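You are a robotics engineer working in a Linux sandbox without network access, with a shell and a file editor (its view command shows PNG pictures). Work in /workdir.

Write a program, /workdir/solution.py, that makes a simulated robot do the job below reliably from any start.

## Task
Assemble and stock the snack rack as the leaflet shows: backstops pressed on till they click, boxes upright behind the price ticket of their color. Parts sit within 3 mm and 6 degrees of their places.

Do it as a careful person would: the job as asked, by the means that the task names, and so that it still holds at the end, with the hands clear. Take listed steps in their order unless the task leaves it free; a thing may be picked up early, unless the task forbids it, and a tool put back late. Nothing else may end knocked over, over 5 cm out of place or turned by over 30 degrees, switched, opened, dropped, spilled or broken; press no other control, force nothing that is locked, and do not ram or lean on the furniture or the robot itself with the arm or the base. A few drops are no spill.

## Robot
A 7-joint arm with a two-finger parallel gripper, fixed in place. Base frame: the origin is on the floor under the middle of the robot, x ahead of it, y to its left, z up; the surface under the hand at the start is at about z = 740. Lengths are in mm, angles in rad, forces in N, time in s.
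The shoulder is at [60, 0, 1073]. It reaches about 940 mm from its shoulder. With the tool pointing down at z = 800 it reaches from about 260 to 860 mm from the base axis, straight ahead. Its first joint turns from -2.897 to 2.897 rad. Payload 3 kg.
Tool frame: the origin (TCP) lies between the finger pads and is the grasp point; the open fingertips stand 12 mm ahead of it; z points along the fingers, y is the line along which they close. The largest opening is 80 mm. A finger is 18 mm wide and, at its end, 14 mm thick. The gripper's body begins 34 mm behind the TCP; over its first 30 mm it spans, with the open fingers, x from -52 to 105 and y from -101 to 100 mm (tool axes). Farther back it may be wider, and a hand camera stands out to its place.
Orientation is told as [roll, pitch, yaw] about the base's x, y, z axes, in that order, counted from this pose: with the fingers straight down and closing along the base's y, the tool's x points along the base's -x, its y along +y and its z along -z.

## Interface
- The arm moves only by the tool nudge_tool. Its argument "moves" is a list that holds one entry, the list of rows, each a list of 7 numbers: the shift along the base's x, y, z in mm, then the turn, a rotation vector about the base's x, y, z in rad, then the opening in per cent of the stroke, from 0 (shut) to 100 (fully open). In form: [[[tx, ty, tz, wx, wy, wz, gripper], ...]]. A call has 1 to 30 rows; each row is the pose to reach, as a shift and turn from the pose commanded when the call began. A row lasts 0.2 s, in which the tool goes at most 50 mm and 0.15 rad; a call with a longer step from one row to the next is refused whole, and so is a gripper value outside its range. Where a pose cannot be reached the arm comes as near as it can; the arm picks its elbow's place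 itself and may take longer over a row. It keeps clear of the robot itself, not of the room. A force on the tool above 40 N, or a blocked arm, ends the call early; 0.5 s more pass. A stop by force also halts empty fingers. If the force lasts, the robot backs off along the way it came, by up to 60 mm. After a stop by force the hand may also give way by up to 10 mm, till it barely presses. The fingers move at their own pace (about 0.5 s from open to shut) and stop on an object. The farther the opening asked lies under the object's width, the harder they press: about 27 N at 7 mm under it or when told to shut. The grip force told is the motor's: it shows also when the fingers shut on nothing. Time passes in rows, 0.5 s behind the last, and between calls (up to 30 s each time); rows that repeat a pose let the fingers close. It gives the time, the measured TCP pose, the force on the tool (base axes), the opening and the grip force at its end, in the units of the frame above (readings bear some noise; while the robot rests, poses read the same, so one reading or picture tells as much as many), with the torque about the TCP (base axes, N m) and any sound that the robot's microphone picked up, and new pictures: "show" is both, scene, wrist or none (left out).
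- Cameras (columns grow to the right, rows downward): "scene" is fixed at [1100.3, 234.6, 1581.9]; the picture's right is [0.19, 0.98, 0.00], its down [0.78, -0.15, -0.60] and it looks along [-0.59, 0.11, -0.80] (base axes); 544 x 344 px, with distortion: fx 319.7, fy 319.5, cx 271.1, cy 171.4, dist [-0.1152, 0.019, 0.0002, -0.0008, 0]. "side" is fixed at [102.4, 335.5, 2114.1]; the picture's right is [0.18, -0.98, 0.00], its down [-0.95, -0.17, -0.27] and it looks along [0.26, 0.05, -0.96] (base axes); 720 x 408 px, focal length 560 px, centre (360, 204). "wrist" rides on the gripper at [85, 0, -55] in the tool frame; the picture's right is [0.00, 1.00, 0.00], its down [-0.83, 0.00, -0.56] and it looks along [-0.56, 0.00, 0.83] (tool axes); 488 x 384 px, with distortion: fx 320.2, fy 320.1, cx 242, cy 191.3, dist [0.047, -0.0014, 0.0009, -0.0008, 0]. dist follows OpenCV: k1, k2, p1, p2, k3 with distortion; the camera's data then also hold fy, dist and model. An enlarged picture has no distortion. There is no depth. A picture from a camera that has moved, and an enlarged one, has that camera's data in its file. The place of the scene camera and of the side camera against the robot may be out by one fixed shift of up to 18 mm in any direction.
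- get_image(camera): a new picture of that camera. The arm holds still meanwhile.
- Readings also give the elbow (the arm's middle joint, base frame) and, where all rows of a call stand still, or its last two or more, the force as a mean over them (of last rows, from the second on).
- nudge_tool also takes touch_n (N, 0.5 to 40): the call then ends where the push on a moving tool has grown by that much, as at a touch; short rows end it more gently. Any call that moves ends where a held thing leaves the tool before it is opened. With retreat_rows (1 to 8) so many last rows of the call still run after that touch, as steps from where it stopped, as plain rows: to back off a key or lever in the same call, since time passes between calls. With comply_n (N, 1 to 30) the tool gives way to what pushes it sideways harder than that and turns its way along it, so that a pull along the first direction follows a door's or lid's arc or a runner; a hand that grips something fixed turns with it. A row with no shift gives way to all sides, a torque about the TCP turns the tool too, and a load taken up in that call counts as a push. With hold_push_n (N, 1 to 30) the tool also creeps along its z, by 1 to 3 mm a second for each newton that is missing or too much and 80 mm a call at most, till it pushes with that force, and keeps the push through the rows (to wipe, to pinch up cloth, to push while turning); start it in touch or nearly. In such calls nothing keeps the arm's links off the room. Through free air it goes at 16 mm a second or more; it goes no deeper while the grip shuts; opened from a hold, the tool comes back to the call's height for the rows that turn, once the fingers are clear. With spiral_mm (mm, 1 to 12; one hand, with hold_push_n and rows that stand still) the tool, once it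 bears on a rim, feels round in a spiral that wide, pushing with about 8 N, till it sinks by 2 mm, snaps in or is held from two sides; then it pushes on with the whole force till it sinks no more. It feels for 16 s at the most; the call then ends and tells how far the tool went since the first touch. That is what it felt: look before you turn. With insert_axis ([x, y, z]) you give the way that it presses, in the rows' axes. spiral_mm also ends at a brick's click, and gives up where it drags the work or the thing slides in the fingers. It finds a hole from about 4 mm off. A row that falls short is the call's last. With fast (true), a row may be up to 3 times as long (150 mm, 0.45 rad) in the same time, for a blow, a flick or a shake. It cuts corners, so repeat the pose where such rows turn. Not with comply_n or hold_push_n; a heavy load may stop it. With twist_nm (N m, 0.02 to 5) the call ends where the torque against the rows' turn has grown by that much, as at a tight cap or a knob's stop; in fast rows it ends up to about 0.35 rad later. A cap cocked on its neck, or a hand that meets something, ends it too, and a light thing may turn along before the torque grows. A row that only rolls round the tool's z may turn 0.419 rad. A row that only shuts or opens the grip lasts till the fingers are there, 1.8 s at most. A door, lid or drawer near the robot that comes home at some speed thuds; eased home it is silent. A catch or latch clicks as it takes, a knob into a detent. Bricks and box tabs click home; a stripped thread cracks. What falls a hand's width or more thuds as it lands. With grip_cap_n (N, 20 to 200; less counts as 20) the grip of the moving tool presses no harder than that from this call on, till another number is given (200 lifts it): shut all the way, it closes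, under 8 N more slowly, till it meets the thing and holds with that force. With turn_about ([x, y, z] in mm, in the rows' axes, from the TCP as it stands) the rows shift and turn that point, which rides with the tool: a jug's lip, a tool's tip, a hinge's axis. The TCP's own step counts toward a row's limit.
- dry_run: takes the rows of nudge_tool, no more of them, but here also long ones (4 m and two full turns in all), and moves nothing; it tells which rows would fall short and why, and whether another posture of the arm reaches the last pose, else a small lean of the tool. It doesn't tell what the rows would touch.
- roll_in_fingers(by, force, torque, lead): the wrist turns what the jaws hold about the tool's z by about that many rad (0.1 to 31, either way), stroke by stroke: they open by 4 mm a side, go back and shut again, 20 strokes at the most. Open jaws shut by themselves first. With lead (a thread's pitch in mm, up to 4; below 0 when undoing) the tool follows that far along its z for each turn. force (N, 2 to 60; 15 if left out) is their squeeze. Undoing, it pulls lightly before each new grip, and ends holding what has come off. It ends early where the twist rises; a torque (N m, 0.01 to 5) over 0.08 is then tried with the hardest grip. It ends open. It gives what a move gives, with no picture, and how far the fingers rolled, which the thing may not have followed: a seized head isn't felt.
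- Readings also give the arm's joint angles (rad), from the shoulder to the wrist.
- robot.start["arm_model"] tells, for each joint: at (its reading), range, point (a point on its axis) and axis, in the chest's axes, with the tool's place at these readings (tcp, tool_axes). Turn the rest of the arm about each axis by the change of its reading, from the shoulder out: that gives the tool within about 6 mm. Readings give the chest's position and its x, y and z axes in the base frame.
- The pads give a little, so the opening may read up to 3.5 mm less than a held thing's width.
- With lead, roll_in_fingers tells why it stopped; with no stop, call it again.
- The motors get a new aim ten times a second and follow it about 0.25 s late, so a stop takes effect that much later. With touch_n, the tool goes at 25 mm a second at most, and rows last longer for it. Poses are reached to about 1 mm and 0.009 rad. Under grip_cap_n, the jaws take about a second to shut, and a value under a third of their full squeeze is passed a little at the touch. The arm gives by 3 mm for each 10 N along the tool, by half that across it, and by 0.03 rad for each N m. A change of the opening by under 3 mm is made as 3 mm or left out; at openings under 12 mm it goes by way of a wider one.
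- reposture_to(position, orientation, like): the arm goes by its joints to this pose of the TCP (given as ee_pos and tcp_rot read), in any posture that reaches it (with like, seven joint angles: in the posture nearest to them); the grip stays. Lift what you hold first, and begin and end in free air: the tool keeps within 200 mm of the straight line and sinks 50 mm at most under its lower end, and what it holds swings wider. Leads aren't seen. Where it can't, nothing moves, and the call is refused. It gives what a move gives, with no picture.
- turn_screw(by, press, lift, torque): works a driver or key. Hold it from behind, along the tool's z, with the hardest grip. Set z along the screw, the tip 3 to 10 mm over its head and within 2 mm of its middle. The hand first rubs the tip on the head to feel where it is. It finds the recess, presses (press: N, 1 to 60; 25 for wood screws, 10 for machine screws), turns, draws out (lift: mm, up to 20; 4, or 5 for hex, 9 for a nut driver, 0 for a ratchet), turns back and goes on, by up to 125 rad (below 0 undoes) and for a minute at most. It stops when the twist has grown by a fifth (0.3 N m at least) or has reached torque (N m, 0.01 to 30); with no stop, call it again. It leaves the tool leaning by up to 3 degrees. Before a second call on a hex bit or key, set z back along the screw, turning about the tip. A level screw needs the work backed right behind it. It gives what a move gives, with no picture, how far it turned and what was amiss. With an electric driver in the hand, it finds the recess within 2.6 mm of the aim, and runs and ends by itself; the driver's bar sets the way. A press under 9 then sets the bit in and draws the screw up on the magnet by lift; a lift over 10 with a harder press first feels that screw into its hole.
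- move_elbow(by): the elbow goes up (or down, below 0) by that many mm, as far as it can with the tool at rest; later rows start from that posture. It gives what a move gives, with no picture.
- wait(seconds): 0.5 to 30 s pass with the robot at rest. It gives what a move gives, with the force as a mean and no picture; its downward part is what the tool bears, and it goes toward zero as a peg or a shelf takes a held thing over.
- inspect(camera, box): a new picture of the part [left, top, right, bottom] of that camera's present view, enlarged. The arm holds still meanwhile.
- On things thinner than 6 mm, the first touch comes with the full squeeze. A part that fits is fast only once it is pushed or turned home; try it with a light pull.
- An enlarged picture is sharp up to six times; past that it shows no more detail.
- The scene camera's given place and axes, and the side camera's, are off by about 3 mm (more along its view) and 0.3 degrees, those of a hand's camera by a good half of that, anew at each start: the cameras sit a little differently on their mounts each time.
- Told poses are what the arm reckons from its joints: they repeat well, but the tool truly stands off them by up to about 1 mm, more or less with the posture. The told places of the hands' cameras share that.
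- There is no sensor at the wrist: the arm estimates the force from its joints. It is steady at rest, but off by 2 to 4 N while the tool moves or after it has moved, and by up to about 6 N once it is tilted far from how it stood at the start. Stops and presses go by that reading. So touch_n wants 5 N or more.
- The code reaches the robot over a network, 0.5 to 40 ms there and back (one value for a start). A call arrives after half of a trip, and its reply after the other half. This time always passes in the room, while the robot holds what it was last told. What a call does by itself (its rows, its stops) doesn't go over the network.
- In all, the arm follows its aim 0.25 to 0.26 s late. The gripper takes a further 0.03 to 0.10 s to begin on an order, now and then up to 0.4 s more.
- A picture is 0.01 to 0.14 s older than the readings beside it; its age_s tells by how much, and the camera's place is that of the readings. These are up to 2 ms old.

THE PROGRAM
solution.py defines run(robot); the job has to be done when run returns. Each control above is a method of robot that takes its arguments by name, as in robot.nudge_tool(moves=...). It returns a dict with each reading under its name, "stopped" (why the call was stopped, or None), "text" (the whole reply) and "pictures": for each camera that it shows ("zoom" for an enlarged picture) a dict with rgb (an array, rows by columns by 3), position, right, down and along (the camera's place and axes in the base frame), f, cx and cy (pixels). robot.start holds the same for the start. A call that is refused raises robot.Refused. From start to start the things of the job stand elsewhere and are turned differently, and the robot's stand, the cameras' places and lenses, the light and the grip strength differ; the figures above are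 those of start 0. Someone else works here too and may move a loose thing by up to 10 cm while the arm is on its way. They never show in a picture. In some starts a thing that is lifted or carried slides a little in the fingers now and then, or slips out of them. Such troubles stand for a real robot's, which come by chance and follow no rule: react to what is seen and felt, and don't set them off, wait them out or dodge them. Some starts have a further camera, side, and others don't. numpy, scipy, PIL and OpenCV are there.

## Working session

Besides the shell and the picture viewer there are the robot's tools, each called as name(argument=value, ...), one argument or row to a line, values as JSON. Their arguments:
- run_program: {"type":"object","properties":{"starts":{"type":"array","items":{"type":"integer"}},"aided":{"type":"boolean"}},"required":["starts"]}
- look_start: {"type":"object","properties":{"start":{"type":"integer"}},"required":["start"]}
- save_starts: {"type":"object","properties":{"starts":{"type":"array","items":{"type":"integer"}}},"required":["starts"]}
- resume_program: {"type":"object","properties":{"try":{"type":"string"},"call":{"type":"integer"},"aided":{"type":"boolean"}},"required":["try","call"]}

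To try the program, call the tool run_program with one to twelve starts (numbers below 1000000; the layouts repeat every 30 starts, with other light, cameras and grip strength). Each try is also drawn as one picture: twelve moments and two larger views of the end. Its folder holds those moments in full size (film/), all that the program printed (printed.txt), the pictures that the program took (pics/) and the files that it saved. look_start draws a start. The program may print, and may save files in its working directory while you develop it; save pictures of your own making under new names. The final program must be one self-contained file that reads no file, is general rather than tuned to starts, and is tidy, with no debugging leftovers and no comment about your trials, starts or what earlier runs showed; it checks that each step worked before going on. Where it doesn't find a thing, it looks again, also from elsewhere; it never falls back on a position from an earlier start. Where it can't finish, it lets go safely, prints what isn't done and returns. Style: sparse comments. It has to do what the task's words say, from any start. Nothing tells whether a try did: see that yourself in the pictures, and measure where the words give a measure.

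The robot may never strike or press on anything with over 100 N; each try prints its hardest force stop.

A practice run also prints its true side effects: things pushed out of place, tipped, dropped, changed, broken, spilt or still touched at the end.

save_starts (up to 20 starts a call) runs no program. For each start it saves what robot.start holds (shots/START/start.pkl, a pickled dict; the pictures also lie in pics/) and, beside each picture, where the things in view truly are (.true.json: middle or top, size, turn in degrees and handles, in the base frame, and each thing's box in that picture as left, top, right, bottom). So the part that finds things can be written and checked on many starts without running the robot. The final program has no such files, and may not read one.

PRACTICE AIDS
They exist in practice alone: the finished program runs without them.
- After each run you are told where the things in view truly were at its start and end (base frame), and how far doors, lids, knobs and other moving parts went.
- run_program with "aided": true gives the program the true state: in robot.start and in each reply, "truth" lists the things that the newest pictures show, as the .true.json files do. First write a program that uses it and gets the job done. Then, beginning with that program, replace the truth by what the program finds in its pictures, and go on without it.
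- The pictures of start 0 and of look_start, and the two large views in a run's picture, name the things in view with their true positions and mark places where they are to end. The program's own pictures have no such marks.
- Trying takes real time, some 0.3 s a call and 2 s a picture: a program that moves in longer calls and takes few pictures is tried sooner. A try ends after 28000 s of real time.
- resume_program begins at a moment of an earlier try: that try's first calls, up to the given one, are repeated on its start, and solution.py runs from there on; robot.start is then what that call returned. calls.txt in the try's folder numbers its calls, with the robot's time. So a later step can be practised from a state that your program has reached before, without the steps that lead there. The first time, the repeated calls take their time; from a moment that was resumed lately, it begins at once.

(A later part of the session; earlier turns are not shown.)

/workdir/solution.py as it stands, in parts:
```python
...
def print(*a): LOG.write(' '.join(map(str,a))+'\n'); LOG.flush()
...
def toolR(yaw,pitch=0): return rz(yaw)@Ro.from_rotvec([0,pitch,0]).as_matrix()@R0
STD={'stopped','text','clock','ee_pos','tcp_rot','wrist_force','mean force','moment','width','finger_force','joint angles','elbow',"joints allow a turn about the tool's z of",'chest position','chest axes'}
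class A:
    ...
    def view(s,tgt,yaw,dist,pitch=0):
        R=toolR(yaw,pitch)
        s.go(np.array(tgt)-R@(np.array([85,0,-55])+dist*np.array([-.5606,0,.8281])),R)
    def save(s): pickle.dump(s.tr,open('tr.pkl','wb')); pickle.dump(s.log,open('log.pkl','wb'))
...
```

```bash
cd /workdir; for s in 0 1 7; do echo == $s; grep -A6 "above seat backstop" runs/006_start$s/log.txt | sed 's/^go \[[^]]* \([0-9.]*\) *\] {} err/\1/; s/\] \[ *-\?0\.[^]]*\] F/] F/' | cut -c1-130 | grep -v "w 4[56]"; done
```

```text
== 0
   z above seat backstop 5.5
798.5 [0.  0.  2.9] F [-1.1, -2.9, 6.8] w 33.9 27.0 t 49.2 None []
795.5 [0.  0.  5.8] F [-3.3, -5.6, 13.2] w 33.9 26.9 t 50.3 None []
792.5 [0.2 0.1 8.7] F [-5.1, -7.7, 18.7] w 33.9 26.5 t 51.4 None []
789.5 [ 0.   0.1 10.4] F [-8.2, -8.8, 23.8] w 33.9 27.1 t 52.5 None ['heard: snap']
 [ 0.6 -0.1  3.9] F [0.0, -1.4, 7.3] w 33.9 27.3 t 53.3 None ['heard: pop']
 [ 2.2 -1.7  5.8] F [2.9, -4.1, 2.7] w 41.7 0.0 t 59.4 None ['heard: snap']
--
   z above seat backstop 5.0
 [0.1 0.  2.9] F [-1.4, -4.5, 5.7] w 33.9 27.5 t 77.1 None []
 [0.1 0.  5.9] F [-3.5, -6.2, 11.5] w 33.9 27.0 t 78.2 None []
 [0.3 0.1 8.8] F [-5.5, -8.0, 17.0] w 33.9 27.0 t 79.3 None []
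 [ 0.4 -0.2 10.9] F [-6.8, -9.6, 20.7] w 33.9 26.8 t 80.4 None ['heard: snap']
 [0.  0.2 3.9] F [-2.6, -5.5, 7.4] w 33.9 26.9 t 81.1 None []
--
   z above seat backstop 5.0
 [0.1 0.1 2.9] F [-1.2, -1.7, 6.4] w 33.9 27.1 t 101.8 None []
 [0.  0.1 5.8] F [-2.3, -1.1, 11.4] w 33.9 27.3 t 102.9 None []
 [0.1 0.1 8.7] F [-4.9, -3.1, 17.1] w 33.9 26.8 t 104.0 None []
 [ 0.1  0.2 11.6] F [-7.4, -4.3, 22.5] w 33.9 27.4 t 105.1 None []
 [ 0.   0.2 13.5] F [-12.3, -6.5, 24.0] w 33.9 26.9 t 106.2 None ['heard: snap']
 [-0.2  0.6  3.6] F [-1.1, -1.3, 7.5] w 33.9 26.8 t 107.0 None ['heard: pop']
== 1
   z above seat backstop 5.399999999999977
798.4 [0.3 0.3 2.9] F [-4.4, 0.0, 7.0] w 34.0 39.2 t 46.6 None []
795.4 [0.3 0.4 5.8] F [-5.0, -0.2, 12.2] w 34.0 38.7 t 47.7 None []
792.4 [0.3 0.5 8.7] F [-7.1, -2.4, 18.1] w 34.0 38.8 t 48.8 None []
789.4 [ 0.4  0.5 11.6] F [-8.8, -4.4, 24.0] w 34.0 38.7 t 50.0 None []
786.4 [-0.2  0.6 13.5] F [-11.4, -5.0, 28.4] w 34.0 38.9 t 51.1 None ['heard: snap']
 [-0.3  0.5  3.9] F [-4.5, -1.9, 10.2] w 34.0 39.9 t 51.8 None []
--
   z above seat backstop 8.5
801.5 [-0.3 -0.4 -0.5] F [-3.6, 2.8, 0.5] w 34.0 39.5 t 69.7 None []
798.5 [-0.1  0.   2.2] F [-5.0, 2.0, 4.7] w 34.0 39.2 t 70.9 None []
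795.5 [0.  0.1 5.1] F [-7.7, -0.6, 11.0] w 34.0 39.2 t 72.0 None []
792.5 [0.1 0.1 8. ] F [-9.6, -2.2, 16.8] w 34.0 38.7 t 73.1 None []
789.5 [-0.6  0.   9.9] F [-11.4, -4.3, 20.3] w 34.0 39.1 t 74.2 None ['heard: snap']
 [-0.6  0.1  3.4] F [-6.2, -0.8, 8.7] w 34.0 38.9 t 75.0 None []
--
   z above seat backstop 9.799999999999955
802.8 [-0.2  0.8 -0.6] F [-1.2, 4.6, 1.7] w 34.0 38.7 t 92.5 None []
799.8 [-0.3  1.   1.2] F [-2.1, 3.2, 5.6] w 34.0 39.0 t 93.6 None []
796.8 [-0.2  1.1  4.1] F [-3.8, 1.9, 10.5] w 34.0 39.3 t 94.7 None []
793.8 [0.  1.5 7.1] F [-8.0, -0.2, 17.7] w 34.0 39.0 t 95.8 None []
790.8 [ 0.2  1.4 10.1] F [-9.7, -2.3, 23.1] w 34.0 39.4 t 97.0 None []
 [0.3 1.  5.1] F [-5.1, 0.4, 12.5] w 34.0 38.8 t 97.7 None []
== 7
   z above seat backstop 8.700000000000045
801.7 [0.2 0.2 0.2] F [-1.0, 0.4, 2.4] w 34.1 30.8 t 46.7 None []
798.7 [0.2 0.3 2.8] F [-2.0, -3.1, 8.0] w 34.1 31.9 t 47.8 None []
795.7 [0.2 0.2 5.7] F [-2.5, -2.7, 11.4] w 34.1 31.6 t 48.9 None []
792.7 [0.3 0.2 8.7] F [-4.4, -5.8, 18.0] w 34.1 30.6 t 50.0 None []
789.7 [ 0.2  0.1 11.6] F [-3.9, -7.3, 23.2] w 34.1 31.0 t 51.2 None []
 [-0.2 -0.1  5.5] F [-4.1, -5.0, 13.1] w 34.1 31.0 t 51.9 None []
--
   z above seat backstop 4.899999999999977
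797.9 [0.1 0.  2.9] F [2.8, -0.1, 5.6] w 34.1 30.9 t 69.5 None []
794.9 [0.1 0.  5.8] F [-0.1, -1.8, 12.0] w 34.1 30.6 t 70.6 None []
791.9 [0.1 0.1 8.7] F [-2.0, -3.9, 17.7] w 34.1 31.2 t 71.7 None []
788.9 [ 0.2  0.2 11.6] F [-3.9, -5.9, 23.4] w 34.1 30.9 t 72.8 None []
785.9 [ 0.1  0.4 13.5] F [-7.9, -8.5, 29.3] w 34.1 31.5 t 74.0 None ['heard: snap']
 [0.6 0.2 3.4] F [1.9, -2.0, 8.3] w 34.1 31.0 t 74.7 None []
--
   z above seat backstop 5.2000000000000455
798.2 [0.  0.  2.9] F [-0.7, -2.7, 8.9] w 34.1 31.2 t 95.3 None []
795.2 [0.  0.  5.8] F [-2.6, -4.4, 14.5] w 34.1 30.8 t 96.5 None []
792.2 [0.1 0.1 8.7] F [-5.8, -6.2, 19.9] w 34.1 31.0 t 97.6 None []
789.2 [ 0.1  0.3 11.6] F [-7.2, -8.0, 25.5] w 34.1 31.3 t 98.7 None []
786.2 [ 0.1  0.1 13.4] F [-8.8, -13.6, 27.0] w 34.1 31.0 t 99.8 None ['heard: snap']
 [-0.1 -0.5  3.6] F [-3.6, -7.9, 10.1] w 34.1 30.9 t 100.6 None []
```

```bash
cd /workdir
cat > dev/p1.py <<'E'
"""Assembles and stocks the snack rack, guided by edge models fitted to the hand camera's pictures."""
import itertools

import cv2
import numpy as np
from scipy.spatial.transform import Rotation

X, Y, Z = np.eye(3)


# ---------------------------------------------------------------- geometry

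def rot(vector):
    return cv2.Rodrigues(np.asarray(vector, float))[0]


def rotvec(matrix):
    return Rotation.from_matrix(matrix).as_rotvec()


def norm(v):
    return np.linalg.norm(v, axis=-1)


def unit(v):
    return v / np.maximum(norm(v), 1e-9)[..., None]


def wrap(angle):
    return (angle + np.pi) % (2 * np.pi) - np.pi


class Pose:
    def __init__(self, p=(0, 0, 0), R=np.eye(3)):
        self.p, self.R = np.array(p, float), R

    def __call__(self, points):
        return np.asarray(points, float) @ self.R.T + self.p

    def __matmul__(self, other):
        return Pose(self(other.p), self.R @ other.R)

    def inv(self):
        return Pose(-self.p @ self.R, self.R.T)

    def shifted(self, d):
        return Pose(self.p + d, self.R)

    def nudged(self, step):
        """Shifted and turned about its own origin, along the outer axes."""
        return Pose(self.p + step[:3], rot(step[3:]) @ self.R)

    @property
    def yaw(self):
        return np.arctan2(self.R[1, 0], self.R[0, 0])


SIGNS = np.array(list(itertools.product((-1, 1), repeat=3)), float)


def corners(middle, size):
    return np.array(middle, float) + SIGNS * size / 2


class Shape:
    """Six-sided solids that hide things, and short pieces of edge to look for."""

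    def __init__(self, piece=6):
        self.piece = piece
        self.solids = np.zeros((0, 6, 4))
        self.corners = np.zeros((0, 3))
        # Per piece: middle, half length, both faces' normals, way to its brighter side.
        self.edges = np.zeros((0, 5, 3))
        self.radii = np.zeros(0)

    def line(self, a, b, n1, n2, bright=(0, 0, 0), radius=0):
        a, b = np.array(a, float), np.array(b, float)
        n = max(1, round(norm(b - a) / self.piece))
        rows = [(a + (b - a) * (i + .5) / n, (b - a) * .42 / n, n1, n2, bright) for i in range(n)]
        self.edges = np.concatenate([self.edges, rows])
        self.radii = np.concatenate([self.radii, [radius] * n])
        return self

    def solid(self, points, radius=0, edges=lambda a, b: True):
        planes = {}
        for axis, side in itertools.product(range(3), (-1, 1)):
            face = points[SIGNS[:, axis] == side]
            n = unit(np.cross(face[3] - face[0], face[2] - face[1]))
            n *= np.sign(n @ (face.mean(0) - points.mean(0)))
            planes[axis, side] = np.append(n, n @ face.mean(0))
        self.solids = np.concatenate([self.solids, [list(planes.values())]])
        self.corners = np.concatenate([self.corners, points])
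        for i, j in itertools.combinations(range(8), 2):
            shared = np.flatnonzero(SIGNS[i] == SIGNS[j])
            if len(shared) == 2 and edges and edges(points[i], points[j]):
                n1, n2 = (planes[axis, SIGNS[i, axis]][:3] for axis in shared)
                self.line(points[i] - radius * SIGNS[i], points[j] - radius * SIGNS[j], n1, n2, radius=radius)
        return self

    def slot(self, x, y, floor, top, width, depth, rim):
        """A slot's housing; its rim is brighter than what lies on either side of it."""
        self.solid(corners((x, y, (floor + top) / 2), (width, depth, top - floor)), edges=None)
        for out, along in ((X, Y), (-X, Y), (Y, X), (-Y, X)):
            for inset, bright in ((0, -out), (rim, out)):
                half = np.array([width / 2 - inset, depth / 2 - inset, 0])
                middle = np.array([x, y, top]) + out * half
                self.line(middle - along * half, middle + along * half, Z, Z, bright)
        return self


# ---------------------------------------------------------------- fitting models to pictures

class View:
    def __init__(self, picture, tool=None, opening=0.0):
        self.rgb = picture["rgb"]
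        self.tool, self.opening = tool, opening
        axes = np.array([picture[k] for k in ("right", "down", "along")]).T
        self.told = Pose(picture["position"], rot(rotvec(axes)))
        self.camera = self.told
        self.focal = np.array([picture["f"], picture.get("fy", picture["f"])])
        self.centre = np.array([picture["cx"], picture["cy"]]) - .5
        self.dist = np.array(picture.get("dist", np.zeros(5)), float)
        self.size = np.array(self.rgb.shape[1::-1])
        self.tone = cv2.GaussianBlur(np.log(self.rgb.astype(np.float32) + 25), (0, 0), .7)

    def project(self, points):
        local = (points - self.camera.p) @ self.camera.R
        depth = np.maximum(local[..., 2], 1)
        x, y = np.clip(local[..., 0] / depth, -1.5, 1.5), np.clip(local[..., 1] / depth, -1.5, 1.5)
        k1, k2, p1, p2, k3 = self.dist
        r = x * x + y * y
        gain = 1 + r * (k1 + r * (k2 + r * k3))
        bent = (x * gain + 2 * p1 * x * y + p2 * (r + 2 * x * x), y * gain + p1 * (r + 2 * y * y) + 2 * p2 * x * y)
        return np.stack(bent, -1) * self.focal + self.centre

    def on_level(self, pixels, z):
        flat = ((np.reshape(pixels, (-1, 1, 2)) - self.centre) / self.focal).astype(float)
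        flat = cv2.undistortPoints(flat, np.eye(3), self.dist)[:, 0]
        rays = np.column_stack([flat, np.ones(len(flat))]) @ self.camera.R.T
        return self.camera.p + rays * ((z - self.camera.p[2]) / np.minimum(rays[:, 2:], -1e-3))

    def inside(self, pixels, margin=3):
        return ((pixels > margin) & (pixels < self.size - 1 - margin)).all(-1)

    def hidden(self, points, bodies):
        """Which points lie behind any of the bodies, given as (shape, pose)."""
        result = np.zeros(len(points), bool)
        for shape, pose in bodies:
            local, eye = pose.inv()(points), pose.inv()(self.camera.p)
            normals = shape.solids[..., :3]
            room = shape.solids[..., 3:] - normals @ local.T
            pace = normals @ unit(eye - local).T
            reach = room / np.where(abs(pace) < 1e-9, 1e-9, pace)
            enter = np.where(pace <= -1e-9, reach, .8).max(1, initial=.8)
            leave = np.where(pace > -1e-9, reach, np.inf).min(1)
            result |= ((enter < leave - .1) & (enter < norm(eye - local))).any(0)
        return result


def sample(image, pixels):
    grid = pixels.reshape(len(pixels), -1, 2).astype(np.float32)
    values = cv2.remap(image, grid, None, cv2.INTER_LINEAR, borderMode=cv2.BORDER_REPLICATE)
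    return values.reshape(pixels.shape[:-1] + image.shape[2:])


class Outline:
    """The pieces of a shape's edges that a view shows, and the picture's edges beside them."""

    def __init__(self, view, shape, pose, others=()):
        middle, half, n1, n2, bright = shape.edges.transpose(1, 0, 2)
        to_eye = unit(pose.inv()(view.camera.p) - middle)
        front1, front2 = (to_eye * n1).sum(1) > 0, (to_eye * n2).sum(1) > 0
        out = unit(np.cross(half, to_eye))
        out *= np.sign((out * (n1 + n2)).sum(1))[:, None]
        middle = middle + out * shape.radii[:, None]
        pixels = view.project(pose(middle))
        along = view.project(pose(middle + half)) - pixels
        keep = np.where(shape.radii > .8, front1 ^ front2, front1 | front2) & (norm(along) > .7)
        keep[keep] = ~view.hidden(pose(middle[keep]), [(shape, pose)])
        facing = max(keep.sum(), 1)
        keep &= view.inside(pixels)
        keep[keep] = ~view.hidden(pose(middle[keep]), others)
        self.view, self.share = view, keep.sum() / facing
        self.points, self.pixels, self.along, self.index = middle[keep], pixels[keep], along[keep], np.flatnonzero(keep)
        self.across = unit(self.along)[:, ::-1] * (1, -1)
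        brighter = view.project(pose(self.points + bright[keep])) - self.pixels
        self.polarity = np.sign(np.round((brighter * self.across).sum(1), 3))

    def search(self, reach):
        """Keeps the four strongest steps of colour within reach (px) of each piece."""
        steps = np.arange(-reach - 1, reach + 1.1, .5)
        if not len(self.points):
            self.offsets = self.strength = np.zeros((0, 4))
            return self
        grid = (self.pixels[:, None, None] + steps[:, None, None] * self.across[:, None, None]
                + np.linspace(-1, 1, 9)[:, None] * self.along[:, None, None])
        profile = sample(self.view.tone, grid).mean(2)
        slope = profile[:, 2:] - profile[:, :-2]
        signed = np.maximum(slope.mean(2) * self.polarity[:, None], 0)
        slope = np.where(self.polarity[:, None] == 0, np.sqrt((slope ** 2).mean(2)), signed)
        left, mid, right = slope[:, :-2], slope[:, 1:-1], slope[:, 2:]
        peaks = np.where((mid >= left) & (mid > right) & (mid > .012), mid, 0)
        places = steps[2:-2] + .25 * (left - right) / np.minimum(left + right - 2 * mid, -1e-9)
        best = np.argsort(-peaks, 1)[:, :4]
        peaks = np.take_along_axis(peaks, best, 1)
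        self.offsets = np.where(peaks > 0, np.take_along_axis(places, best, 1), 99)
        self.strength = np.minimum(peaks / .04, 1) * np.sqrt(peaks / np.maximum(peaks[:, :1], 1e-9))
        return self

    def shift(self, pose):
        return ((self.view.project(pose(self.points)) - self.pixels) * self.across).sum(1)

    def match(self, pose, slack):
        """Each piece's miss (px) of its likeliest edge, and the weight of that."""
        misses = self.shift(pose)[:, None] - self.offsets
        weights = self.strength / (1 + (misses / slack) ** 2) ** 2
        best = weights.argmax(1)[:, None]
        return np.take_along_axis(misses, best, 1)[:, 0], np.take_along_axis(weights, best, 1)[:, 0]


def adjust(sights, spread, reach, start=None):
    """Finds the numbers x, expected within their spread of 0, that lay the models' edges on the pictures'.

    sights(x) lists (view, shape, pose, bodies in the way). Gives x and how well each sight agrees.
    """
    spread = np.array(spread, float)
    x = np.zeros(len(spread)) if start is None else start / spread
    while True:
        outlines = [Outline(*sight).search(reach) for sight in sights(x * spread)]

        def shifts(at):
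            return np.concatenate([o.shift(s[2]) for o, s in zip(outlines, sights(at * spread))])

        def matches(slack):
            return [o.match(s[2], slack) for o, s in zip(outlines, sights(x * spread))]

        here = shifts(x)
        slopes = np.array([(shifts(x + .01 * e) - here) / .01 for e in np.eye(len(x))])
        for slack in np.geomspace(reach * .8, reach * .35, 6):
            miss, weight = (np.concatenate(m) for m in zip(*matches(slack)))
            weighted = slopes * weight / slack ** 2
            x = x - np.linalg.solve(weighted @ slopes.T + np.eye(len(x)), weighted @ miss + x)
        if reach <= 3:
            return x * spread, [w.sum() / (len(w) + 3) for _, w in matches(2)]
        reach = max(3, reach // 2)
E
cat > dev/geo.py <<'E'
exec(open('dev/p1.py').read())
import pickle
from PIL import Image
np.set_printoptions(suppress=True,precision=2,linewidth=170)
def draw(view,bodies,sc=2,others=()):
    im=cv2.resize(view.rgb,None,fx=sc,fy=sc,interpolation=cv2.INTER_CUBIC); im=(255*(im/255.)**.7).astype('u1')
    for i,(sh,po) in enumerate(bodies):
        o=Outline(view,sh,po,[b for j,b in enumerate(bodies) if j!=i]+list(others)).search(3); m,w=o.match(po,2)
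        for p,a,ww in zip(o.pixels,o.along,w):
            cv2.line(im,tuple(np.int32(((p-a*.6+.5)*sc-.5)*16)),tuple(np.int32(((p+a*.6+.5)*sc-.5)*16)),(0,255,0) if ww>.4 else (255,0,255),1,cv2.LINE_AA,4)
    return im[::-1,::-1] if view.tool is not None else im
G=dict(dt=26,dw=9.2,dl=116.5,dy=18,ft=26,fw=10.4,fl=239.5,fy=-46,tt=26,tw=9,tl=56.5,ty=-73.5,rim=1.2,sw=20,sd=10,st=22,sy=57,wi=120,wo=125,wf=-40,wr=78,hf=50,hr=80,r=1.5)
def rack(g):
    s=Shape(8).solid(corners((0,0,6),(252,170,12)),g['r'],edges=lambda a,b:a[2]+b[2]>1)
    for x in (-40,40): s.slot(x,g['dy'],12,g['dt'],g['dw'],g['dl'],g['rim'])
    s.slot(0,g['fy'],12,g['ft'],g['fl'],g['fw'],g['rim'])
    for x in (-80,0,80):
        s.slot(x,g['ty'],12,g['tt'],g['tl'],g['tw'],g['rim'])
        s.solid(corners((x,g['sy'],(12+g['st'])/2),(g['sw'],g['sd'],g['st']-12)),edges=lambda a,b:a[2]+b[2]>25)
    for sg in (-1,1):
        c=corners((sg*(g['wi']+g['wo'])/2,(g['wf']+g['wr'])/2,20),(g['wo']-g['wi'],g['wr']-g['wf'],16)); c[1::2,2]=[g['hf'],g['hr']]*2
        s.solid(c,1.2,edges=lambda a,b:a[2]+b[2]>25)
    return s
if __name__=='__main__':
    for s in (0,1,5,22):
        d=pickle.load(open(f'shots/{s}/start.pkl','rb'));m=d['arm_model'];T=Pose(d['ee_pos'],np.array(d['chest axes']).T@np.array(m['tool_axes']).T);v=View(d['pictures']['wrist']);c=T.inv()@v.told;print(c.p,c.R.round(4).tolist(),v.centre,v.dist.tolist())
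    L=pickle.load(open('runs/004_start1/log.pkl','rb'))[:18]
    V=[View(l['pic'],Pose(l['p'],l['R'])) for l in L]; grp=[0]*6+[1]*6+[2,2,3,3,4,4]
    B=Pose((562,383,740),rot(Z*np.radians(-35))); S=rack(G)
    F=Shape()
    for sg in (-1,1): F.solid(corners((0,sg*53,-14),(22,30,54)),edges=None)
    full=[0,6,12,14,16]
    def sights(x):
        for v in V: v.camera=v.told@Pose().nudged(x[:6])
        return [(V[i],S,B.nudged(x[6:]),[(F,V[i].tool)]) for i in full]
    x,q=adjust(sights,[3,3,4,.004,.004,.004,2,2,2,1e-5,1e-5,.01],10);print(x[:3],x[3:6]*1000,x[6:9],x[11]*1000,np.array(q));sights(x);B=B.nudged(x[6:])
    C=[v.camera for v in V]; keys=list(G); g0=np.array([G[k] for k in keys],float)
    y=np.zeros(len(keys)+30+3); sp=np.r_[[2]*len(keys),[.5,.5,.5,.002,.002,.002]*5,1,1,.01]
    c0=[v.centre.copy() for v in V];f0=[v.focal.copy() for v in V]
    def st(y):
        for v,c,k,cc,ff in zip(V,C,grp,c0,f0):
            v.camera=c@Pose().nudged(y[len(keys)+6*k:][:6]); v.focal=ff*(1+y[-1])
            if v.dist.any(): v.centre=cc+y[-3:-1]
        return rack(dict(zip(keys,g0+y[:len(keys)])))
    for it,(reach,sl) in enumerate([(8,5),(8,4),(6,3),(5,2),(4,1.5),(3,1),(3,1),(3,1)]):
        S=st(y);O=[Outline(v,S,B,[(F,v.tool)]).search(reach) for v in V]
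        m,w=(np.concatenate(a) for a in zip(*[o.match(B,sl) for o in O]));w=w*np.concatenate([[.1 if o.view.dist.any() else 1]*len(o.points) for o in O]);J=[]
        for e in np.eye(len(y)):
            S2=st(y+e*sp*1e-3)
            J.append(np.concatenate([((o.view.project(B(S2.edges[o.index,0]+(o.points-S.edges[o.index,0])*(S2.radii[o.index]/np.maximum(S.radii[o.index],1e-9))[:,None]))-o.pixels)*o.across).sum(1) for o in O])/1e-3)
        J=np.array(J);y=y-sp*np.linalg.solve((J*w)@J.T+np.eye(len(y)),(J*w)@m+y/sp)
    S=st(y);print({k:round(float(a),2) for k,a in zip(keys,g0+y[:len(keys)])},'rms',np.sqrt((w*m*m).sum()/w.sum()));print(y[len(keys):-3].reshape(5,6)*[1,1,1,1e3,1e3,1e3],y[-3:]*[1,1,100])
    Image.fromarray(np.vstack([np.hstack([draw(V[i],[(S,B)],1.6)[:614] for i in r]) for r in ((6,12),(7,9))])).save('m.png')
E
time python3 dev/geo.py
```

```text
[ 85.83  -0.85 -54.6 ] [[-0.0007, -0.8276, -0.5613], [1.0, -0.0012, 0.0004], [-0.001, -0.5613, 0.8276]] [241.5 190.8] [0.047, -0.0014, 0.0009, -0.0008, 0.0]
[ 86.11  -0.31 -54.69] [[-0.0011, -0.8267, -0.5627], [1.0, 0.0, -0.002], [0.0017, -0.5627, 0.8267]] [241.5 190.8] [0.047, -0.0014, 0.0009, -0.0008, 0.0]
[ 84.37   0.49 -54.49] [[0.0006, -0.8268, -0.5626], [1.0, 0.0011, -0.0005], [0.001, -0.5626, 0.8268]] [241.5 190.8] [0.047, -0.0014, 0.0009, -0.0008, 0.0]
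[ 85.58   1.43 -54.57] [[-0.0018, -0.8272, -0.5619], [1.0, -0.0016, -0.0008], [-0.0002, -0.5619, 0.8272]] [241.5 190.8] [0.047, -0.0014, 0.0009, -0.0008, 0.0]
[-4.14 -1.04  0.43] [-9.37 12.33 -7.11] [-1.23  1.29 -0.61] 11.436648119609963 [0.64 0.76 0.71 0.69 0.73]
{'dt': 25.98, 'dw': 9.8, 'dl': 117.03, 'dy': 17.36, 'ft': 26.01, 'fw': 10.79, 'fl': 240.02, 'fy': -45.46, 'tt': 25.87, 'tw': 9.4, 'tl': 56.81, 'ty': -73.48, 'rim': 1.42, 'sw': 19.67, 'sd': 9.68, 'st': 22.02, 'sy': 56.52, 'wi': 118.06, 'wo': 124.44, 'wf': -37.75, 'wr': 75.66, 'hf': 50.13, 'hr': 78.53, 'r': 2.54} rms 0.28836361770354146
[[ 0.75  0.2  -0.09  0.17 -6.18 -0.05]
 [ 1.08  0.33 -0.    0.38 -3.15 -2.1 ]
 [ 0.74  0.45  0.42  1.53 -1.52 -1.15]
 [ 0.52 -0.31 -0.07  0.51 -2.26 -0.07]
 [ 0.44  0.08 -0.2  -0.53  0.05 -0.28]] [0.08 0.17 0.49]
real	0m6.553s
user	0m7.278s
sys	0m0.172s
```

View /workdir/m.png

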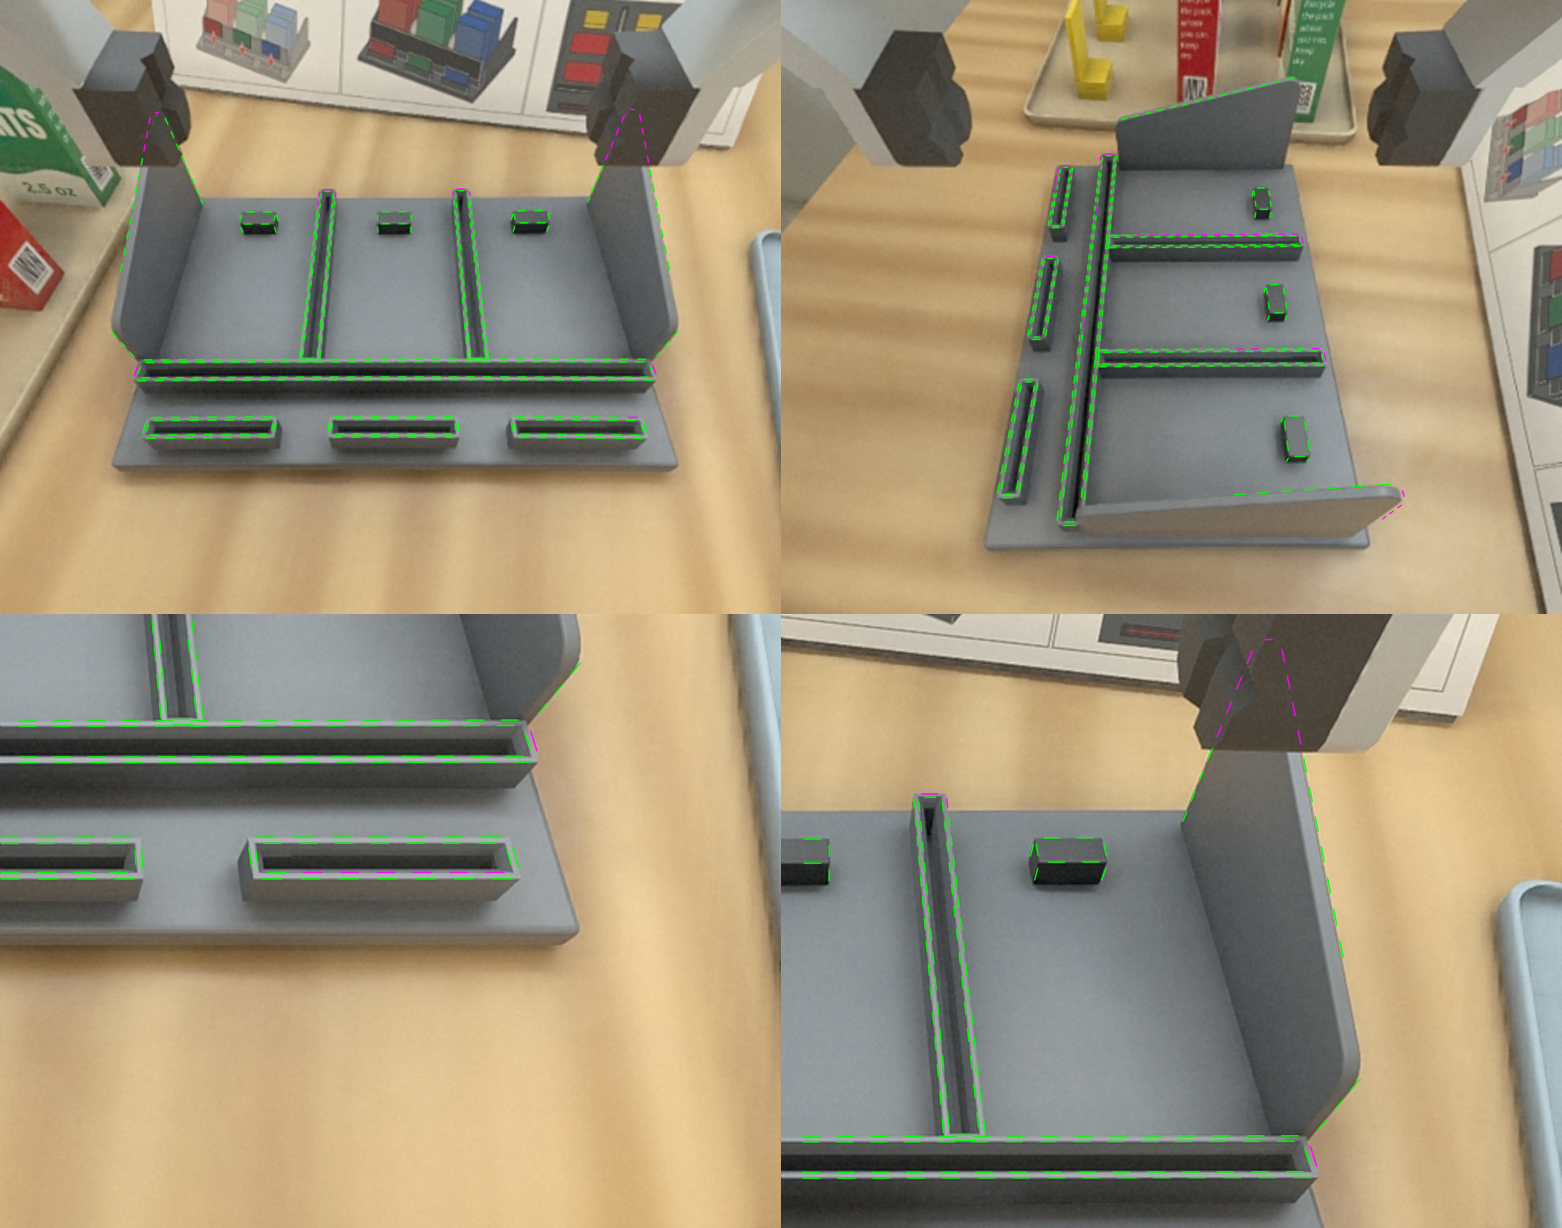

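```bash
cd /workdir; sed -i 's/planes\[axis, side\] = np.append(n, n @ face.mean(0))/planes[axis, side] = np.append(n, n @ face.mean(0) - radius)/' dev/p1.py
sed -i 's/^G=dict.*/G=dict(dt=26,dw=9.6,dl=117,dy=17.4,ft=26,fw=10.6,fl=240,fy=-45.5,tt=26,tw=9.2,tl=56.7,ty=-73.5,rim=1.3,sw=20,sd=10,st=22,sy=56.5,wi=118.5,wo=124,wf=-38,wr=76,hf=50,hr=79,r=2)/; s/    for s in (0,1,5,22):/    for s in ():/' dev/geo.py; python3 dev/geo.py; python3 - <<'E'
exec(open('dev/geo.py').read().split("if __name__")[0])
for r in ('004_start1','005_start3'):
    L=pickle.load(open(f'runs/{r}/log.pkl','rb'))
    A=np.array([[*(c:=Pose(l['p'],l['R']).inv()@View(l['pic']).told).p,*rotvec(c.R)*1000] for l in L if l['tag']!='tk'])
    print(A.mean(0),A.std(0))
E
```

```text
[-4.06 -0.94  1.38] [-8.6  11.98 -7.91] [-1.22  1.19 -0.65] 12.130021399341008 [0.65 0.83 0.77 0.75 0.75]
{'dt': 25.57, 'dw': 9.8, 'dl': 117.07, 'dy': 17.74, 'ft': 25.56, 'fw': 10.79, 'fl': 239.96, 'fy': -45.1, 'tt': 25.46, 'tw': 9.4, 'tl': 56.81, 'ty': -73.11, 'rim': 1.41, 'sw': 19.72, 'sd': 9.68, 'st': 21.46, 'sy': 56.95, 'wi': 118.35, 'wo': 122.76, 'wf': -39.0, 'wr': 76.63, 'hf': 51.59, 'hr': 81.5, 'r': 2.9} rms 0.2734775884269394
[[ 1.39  0.51 -0.13 -0.25 -8.93 -0.72]
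 [ 1.16  0.56  0.21  1.18 -3.62 -2.29]
 [ 0.71  0.45  0.25  2.25 -2.44 -1.96]
 [ 0.84 -0.38 -0.08  0.58 -2.27 -0.11]
 [ 0.32 -0.15 -0.16 -1.    0.38 -0.08]] [0.06 0.19 0.26]
[  85.52    0.38  -54.54 -466.65 -467.6  1521.28] [0.63 0.49 0.32 1.33 1.16 0.99]
[  84.72    0.75  -54.71 -466.68 -469.2  1520.3 ] [0.22 0.34 0.18 0.8  0.99 0.82]
```

```bash
cd /workdir; python3 - <<'E'
exec(open('dev/geo.py').read().split("if __name__")[0])
a=.5971;M=np.array([[0,-np.cos(a),-np.sin(a)],[1,0,0],[0,-np.sin(a),np.cos(a)]])
for r,idx in (('004_start1',[0,6,12,14,16,18,20,22,24,26,28,30,32]),('005_start3',[0,2,8,10,20,22,36,38,48,50])):
    L=pickle.load(open(f'runs/{r}/log.pkl','rb'))
    for i in idx:
        l=L[i];T=Pose(l['p'],l['R']);c=View(l['pic']).told
        print(i,l['p'],round(wrap(T.yaw-np.pi),2),'world',c.p-T((85,0,-55)),'tool',T.inv()(c.p)-(85,0,-55),'rot',rotvec(c.R@(T.R@M).T)*1000)
E
```

```text
0 [591.6 422.6 918.3] 0.95 world [-0.84 -0.61 -0.39] tool [0.6  0.33 0.87] rot [-1.57  0.37 -2.  ]
6 [520.2 324.4 926.6] 0.96 world [-1.14 -0.39 -0.47] tool [0.97 0.71 0.48] rot [-0.99  0.21 -1.25]
12 [630.2 335.2 943.3] 2.53 world [-1.01 -0.3  -0.19] tool [-0.66  0.83  0.19] rot [-2.45 -1.51 -1.58]
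14 [494.1 430.8 943.3] -0.61 world [-1.04 -0.12 -0.26] tool [ 0.79 -0.7   0.25] rot [-1.18 -0.4  -1.19]
16 [460.1 238.3 911.9] 0.96 world [-0.99 -0.4  -0.06] tool [ 0.85  0.58 -0.29] rot [-3.33 -0.2  -1.88]
18 [689.1 346.6 954.1] 0.76 world [-1.21 -0.05 -0.61] tool [1.05 0.8  0.31] rot [-0.96  0.15 -0.25]
20 [229.6 473.  936.5] 0.86 world [-1.09 -0.29 -0.23] tool [0.93 0.63 0.23] rot [-1.37  0.52 -1.65]
22 [294.3 548.9 942.7] 0.85 world [-1.03 -0.54 -0.27] tool [0.75 0.42 0.83] rot [-1.07 -0.97 -2.71]
24 [323.2 471.9 953.1] 2.43 world [-1.03 -0.27 -0.43] tool [-0.6   0.88  0.43] rot [-1.46  0.17 -1.58]
26 [341.1 527.4 952.7] -3.03 world [-0.91 -0.22 -0.5 ] tool [-0.93  0.11  0.5 ] rot [-1.56  0.62 -1.88]
28 [722.8   3.5 939.7] 0.69 world [-0.94 -0.28 -0.6 ] tool [0.9  0.38 0.6 ] rot [-2.64 -0.1  -1.22]
30 [731.5 105.3 938.2] -0.87 world [-1.02  0.04 -0.24] tool [ 0.69 -0.76  0.24] rot [-3.07 -0.34 -0.57]
32 [731.3 105.2 938.2] -0.87 world [-0.96 -0.09 -0.15] tool [ 0.55 -0.79  0.16] rot [-2.12  0.36 -1.16]
0 [566.2 220.3 838.9] 0.79 world [-0.25  1.06 -0.1 ] tool [-0.57  0.92  0.1 ] rot [-0.23 -1.47 -1.02]
2 [420.6 421.6 820.7] 0.67 world [-0.19  1.1  -0.43] tool [-0.54  0.97  0.43] rot [-1.08 -0.05  0.19]
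8 [ 99.2 608.9 836.4] 0.83 world [-0.79  0.61 -0.23] tool [0.08 1.   0.23] rot [-0.22 -0.19  0.43]
10 [416.9 472.7 817.6] 0.68 world [-0.37  0.85 -0.03] tool [-0.25  0.89  0.03] rot [-1.09 -0.68 -2.09]
20 [727.4 243.6 833.6] 2.36 world [-0.18  0.53 -0.3 ] tool [-0.5  -0.25  0.3 ] rot [-1.32 -1.33 -2.53]
22 [393.3 352.  814.1] 2.24 world [-0.15  0.69 -0.1 ] tool [-0.64 -0.31  0.1 ] rot [-0.19 -1.92 -0.08]
36 [281.1 680.3 882.8] 0.83 world [-0.62  1.01 -0.4 ] tool [-0.33  1.14  0.4 ] rot [-0.65 -1.34 -1.49]
38 [365.8 430.5 862.2] 0.68 world [-0.31  0.91 -0.26] tool [-0.33  0.9   0.26] rot [-1.58 -0.27 -1.92]
48 [648.7  67.9 822.3] 0.78 world [-0.21  1.12 -0.65] tool [-0.35  0.95  0.83] rot [-0.97 -0.95 -2.11]
50 [425.  271.1 802.7] 0.67 world [-0.34  1.05 -0.45] tool [-0.19  1.03  0.56] rot [ 0.12 -1.6  -0.96]
```

```bash
cd /workdir
python3 - <<'E'
exec(open('dev/geo.py').read().split("if __name__")[0])
a=.5971;M=Pose((85,0,-55),np.array([[0,-np.cos(a),-np.sin(a)],[1,0,0],[0,-np.sin(a),np.cos(a)]]))
S=16;ys=np.arange(30,76,1/S);zs=np.arange(-26,18,1/S);YY,ZZ=np.meshgrid(ys,zs)
ims=[]
for s in range(30):
    d=pickle.load(open(f'shots/{s}/start.pkl','rb'));v=View(d['pictures']['wrist']);v.camera=M
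    for sg in (1,-1):
        ims.append(sample(v.rgb,v.project(np.stack([9+0*YY,sg*(YY+(d['width']-80)/2),ZZ],-1))).astype('f4'))
def g(i):
    i=cv2.GaussianBlur(np.log(i.mean(2)+20),(0,0),4);return np.minimum(np.hypot(*np.gradient(i)),.02).astype('f4')
ref=g(ims[0]);sh=[]
for i in ims:
    r=cv2.matchTemplate(g(i),ref[150:-90,90:-200],cv2.TM_CCORR);sh.append(np.array(cv2.minMaxLoc(r)[3])-(90,150))
sh=np.array(sh,float);print(sh.std(0)/S,np.abs(sh-sh.mean(0)).max(0)/S);sh-=np.median(sh,0)
m=np.mean([cv2.warpAffine(i,np.float32([[1,0,-t[0]],[0,1,-t[1]]]),i.shape[1::-1],borderMode=1) for i,t in zip(ims,sh)],0)
m=(255*(m/255)**.6).astype('u1')
for y in range(30,76,5): cv2.line(m,((y-30)*S,0),((y-30)*S,10),(255,0,0));cv2.putText(m,str(y),((y-30)*S,22),0,.4,(255,0,0))
for z in range(-25,18,5): cv2.line(m,(0,(z+26)*S),(10,(z+26)*S),(255,0,0));cv2.putText(m,str(z),(12,(z+26)*S),0,.4,(255,0,0))
Image.fromarray(np.hstack([m,ims[4].astype('u1')])).save('m.png')
E
```

```text
[1.39 1.2 ] [2.95 2.45]
```

View /workdir/m.png

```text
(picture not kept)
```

```bash
cd /workdir; cat > dev/p3.py <<'E'


# ---------------------------------------------------------------- the arm

STROKE = 80
ARM_SPAN = 698
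MOUNT = Pose((85, 0, -55), rot(-.597 * Y) @ rot(np.pi / 2 * Z))


def hand(yaw, pitch=0.0):
    """Fingers down and the camera facing along yaw; pitch swings the fingertips that way."""
    return rot(yaw * Z) @ rot(-pitch * Y) @ np.diag([-1., 1, -1])


class Trouble(Exception):
    pass


class Arm:
    def __init__(self, robot):
        self.robot = robot
        self.shoulder = np.add(robot.start["chest position"], robot.start["arm_model"]["point"][0])
        self.sounds = []
        self.read(robot.start)
        self.aim, self.grip = self.tool, min(self.opening, STROKE)

    def read(self, reply):
        self.tool = Pose(reply["ee_pos"], Rotation.from_euler("xyz", reply["tcp_rot"]).as_matrix() @ hand(0))
        self.opening, self.squeeze = reply["width"], reply["finger_force"]
        self.force = np.array(reply.get("mean force", reply["wrist_force"]), float)
        for line in reply["text"].splitlines():
            if line.startswith("heard:"):
                self.sounds += line.replace(",", " ").split()[1:]

    def bearing(self, point):
        return np.arctan2(*(point - self.shoulder)[1::-1])

    def stretch(self, pose):
        """The distance from shoulder to wrist that a pose of the tool takes."""
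        wrist = pose((0, 0, -207)) - self.shoulder
        along = wrist @ pose.R[:, 2]
        return np.hypot(along, norm(wrist - along * pose.R[:, 2]) - 88)

    def move(self, *poses, grip=None, step=45, rest=0, **options):
        """Goes through the poses in straight lines. Gives why it stopped early, or None."""
        self.grip = self.grip if grip is None else float(np.clip(grip, 0, STROKE))
        path = [self.aim]
        for pose in poses or [self.aim]:
            start = path[-1]
            change = np.append(pose.p - start.p, rotvec(pose.R @ start.R.T))
            count = int(max(norm(change[:3]) / step, norm(change[3:]) / .14)) + 1
            path += [start.nudged(change * (i + 1) / count) for i in range(count)]
        path += path[-1:] * rest
        for first in range(1, len(path), 30):
            start, leg = self.aim, path[first:first + 30]
            rows = [[*(q.p - start.p).tolist(), *rotvec(q.R @ start.R.T).tolist(), 100 * self.grip / STROKE]
                    for q in leg]
            reply = self.robot.nudge_tool(moves=[rows], **options)
            self.read(reply)
            stopped, self.aim = reply["stopped"], leg[-1]
            if stopped and "row's line" in stopped:
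                way = unit(leg[-1].p - start.p)
                self.aim = Pose(start.p + way * ((self.tool.p - start.p) @ way), leg[-1].R)
            elif stopped or "out of reach" in reply["text"]:
                stopped, self.aim = stopped or "out of reach", self.tool
            if stopped:
                return stopped
        return None

    def go(self, *poses, **options):
        stopped = self.move(*poses, **options)
        if stopped:
            raise Trouble(stopped.split(";")[0])

    def settle(self, pose, within=.5, turn=.006, tries=3):
        """Goes to a pose in free air and takes out what the arm misses it by."""
        self.go(pose, step=25)
        for _ in range(tries):
            if norm(self.tool.p - pose.p) < within and norm(rotvec(self.tool.R @ pose.R.T)) < turn:
                break
            self.aim = self.tool
            self.go(pose)

    def viewpoint(self, target, yaw, distance, pitch=0.0):
        """A pose from which the camera faces the target, looking flatter where the reach asks for it."""
        while True:
            R = hand(yaw, pitch)
            pose = Pose(target - R @ MOUNT(distance * Z), R)
            if self.stretch(pose) < ARM_SPAN or pitch > .5:
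                return pose
            pitch += .05
E
cat > dev/dbg.py <<'E'


import pickle as _pk, time as _time, traceback as _tb
_LOG=open('log.txt','w'); _PICS=[]; _TR=[]; _TRUTH=[None]
np.set_printoptions(suppress=True,precision=2,linewidth=200)
def log(*a): _LOG.write(' '.join(map(str,a))+'\n'); _LOG.flush()
class _Spy:
    def __init__(s,r): s.r=r; s.start=r.start; s.Refused=r.Refused; s.last=r.start; s.n=0; _TRUTH[0]=r.start.get('truth')
    def __getattr__(s,name):
        def f(**k):
            o=getattr(s.r,name)(**k); s.n+=1; _TRUTH[0]=o.get('truth')
            if 'ee_pos' in o: s.last=o
            if name=='nudge_tool':
                ex=[l[:70] for l in o['text'].split('\n') if l.startswith(('heard','out of','stopped'))]
                m=k['moves'][0]
                log('      #%d t=%.0f'%(s.n,o['clock']),len(m),np.array(m[-1][:3]).round(1),'g%.1f'%(m[-1][6]*.8),{a:b for a,b in k.items() if a!='moves'} or '',o['ee_pos'],'F',o['wrist_force'],'w',o['width'],o['finger_force'],ex or '')
                _TR.append(dict(n=s.n,p=o['ee_pos'],rot=o['tcp_rot'],truth=o.get('truth'),w=o['width'],q=o['joint angles']))
            for c,p in (o.get('pictures') or {}).items():
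                l=s.last; _PICS.append(dict(n=s.n,cam=c,pic=p,p=np.array(l['ee_pos']),R=Rotation.from_euler('xyz',l['tcp_rot']).as_matrix()@hand(0),w=l['width'],truth=o.get('truth')))
                log('      #%d pic %d'%(s.n,len(_PICS)),c)
            return o
        return f
_run=run
def run(robot):
    t=_time.time(); c=_time.process_time()
    try: _run(_Spy(robot))
    finally:
        log('real',round(_time.time()-t),'cpu',round(_time.process_time()-c))
        _pk.dump(_PICS,open('log.pkl','wb')); _pk.dump(_TR,open('tr.pkl','wb'))
E
cat > dev/col.py <<'E'
def run(robot):
    a=Arm(robot);T=robot.start['truth']
    P=lambda n:np.mean([t['centre'] for t in T if n in t['name']],0)*[1,1,0]+[0,0,750]
    yw=lambda n:np.radians([t for t in T if n in t['name']][0]['yaw'])+np.pi/2
    pic=lambda:robot.get_image(camera='wrist')
    b=a.bearing(P('base'))+.15
    a.move(Pose(a.shoulder+rot(b*Z)@[420,0,120],hand(b)));pic()
    for d,dist,p in ((0,300,-.2),(0,215,0),(1.1,260,0),(-1.1,260,0),(0,240,-.5)):
        a.move(a.viewpoint(P('base'),yw('base')+d,dist,p));pic()
    for n in ('box','div'):
        c=(P('box')*2+P('backstop'))/3+40*Z if n=='box' else (P('fence')+P('div')+P('red price'))/3
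        a.move(a.viewpoint(c,a.bearing(c),400,-.3));pic()
    a.move(a.viewpoint(c,yw('div'),280,0));pic()
    a.move(a.viewpoint(c,yw('div')-1.2,280,0));pic()
    for d in (0,-1.57):
        q=Pose(P('base')+130*Z,hand(yw('base')+d));a.move(q.shifted(60*Z),q)
        for k in range(6):
            log('settle',k,a.tool.p-q.p,rotvec(a.tool.R@q.R.T)*1000)
            if k<3: a.aim=a.tool
            else: q=q.shifted(-9*Z)
            a.move(q,step=4)
E
cat dev/p1.py dev/p3.py dev/col.py dev/dbg.py > solution.py; rm -rf runs/006*/film runs/006*/pics
```

```text
(no output)
```

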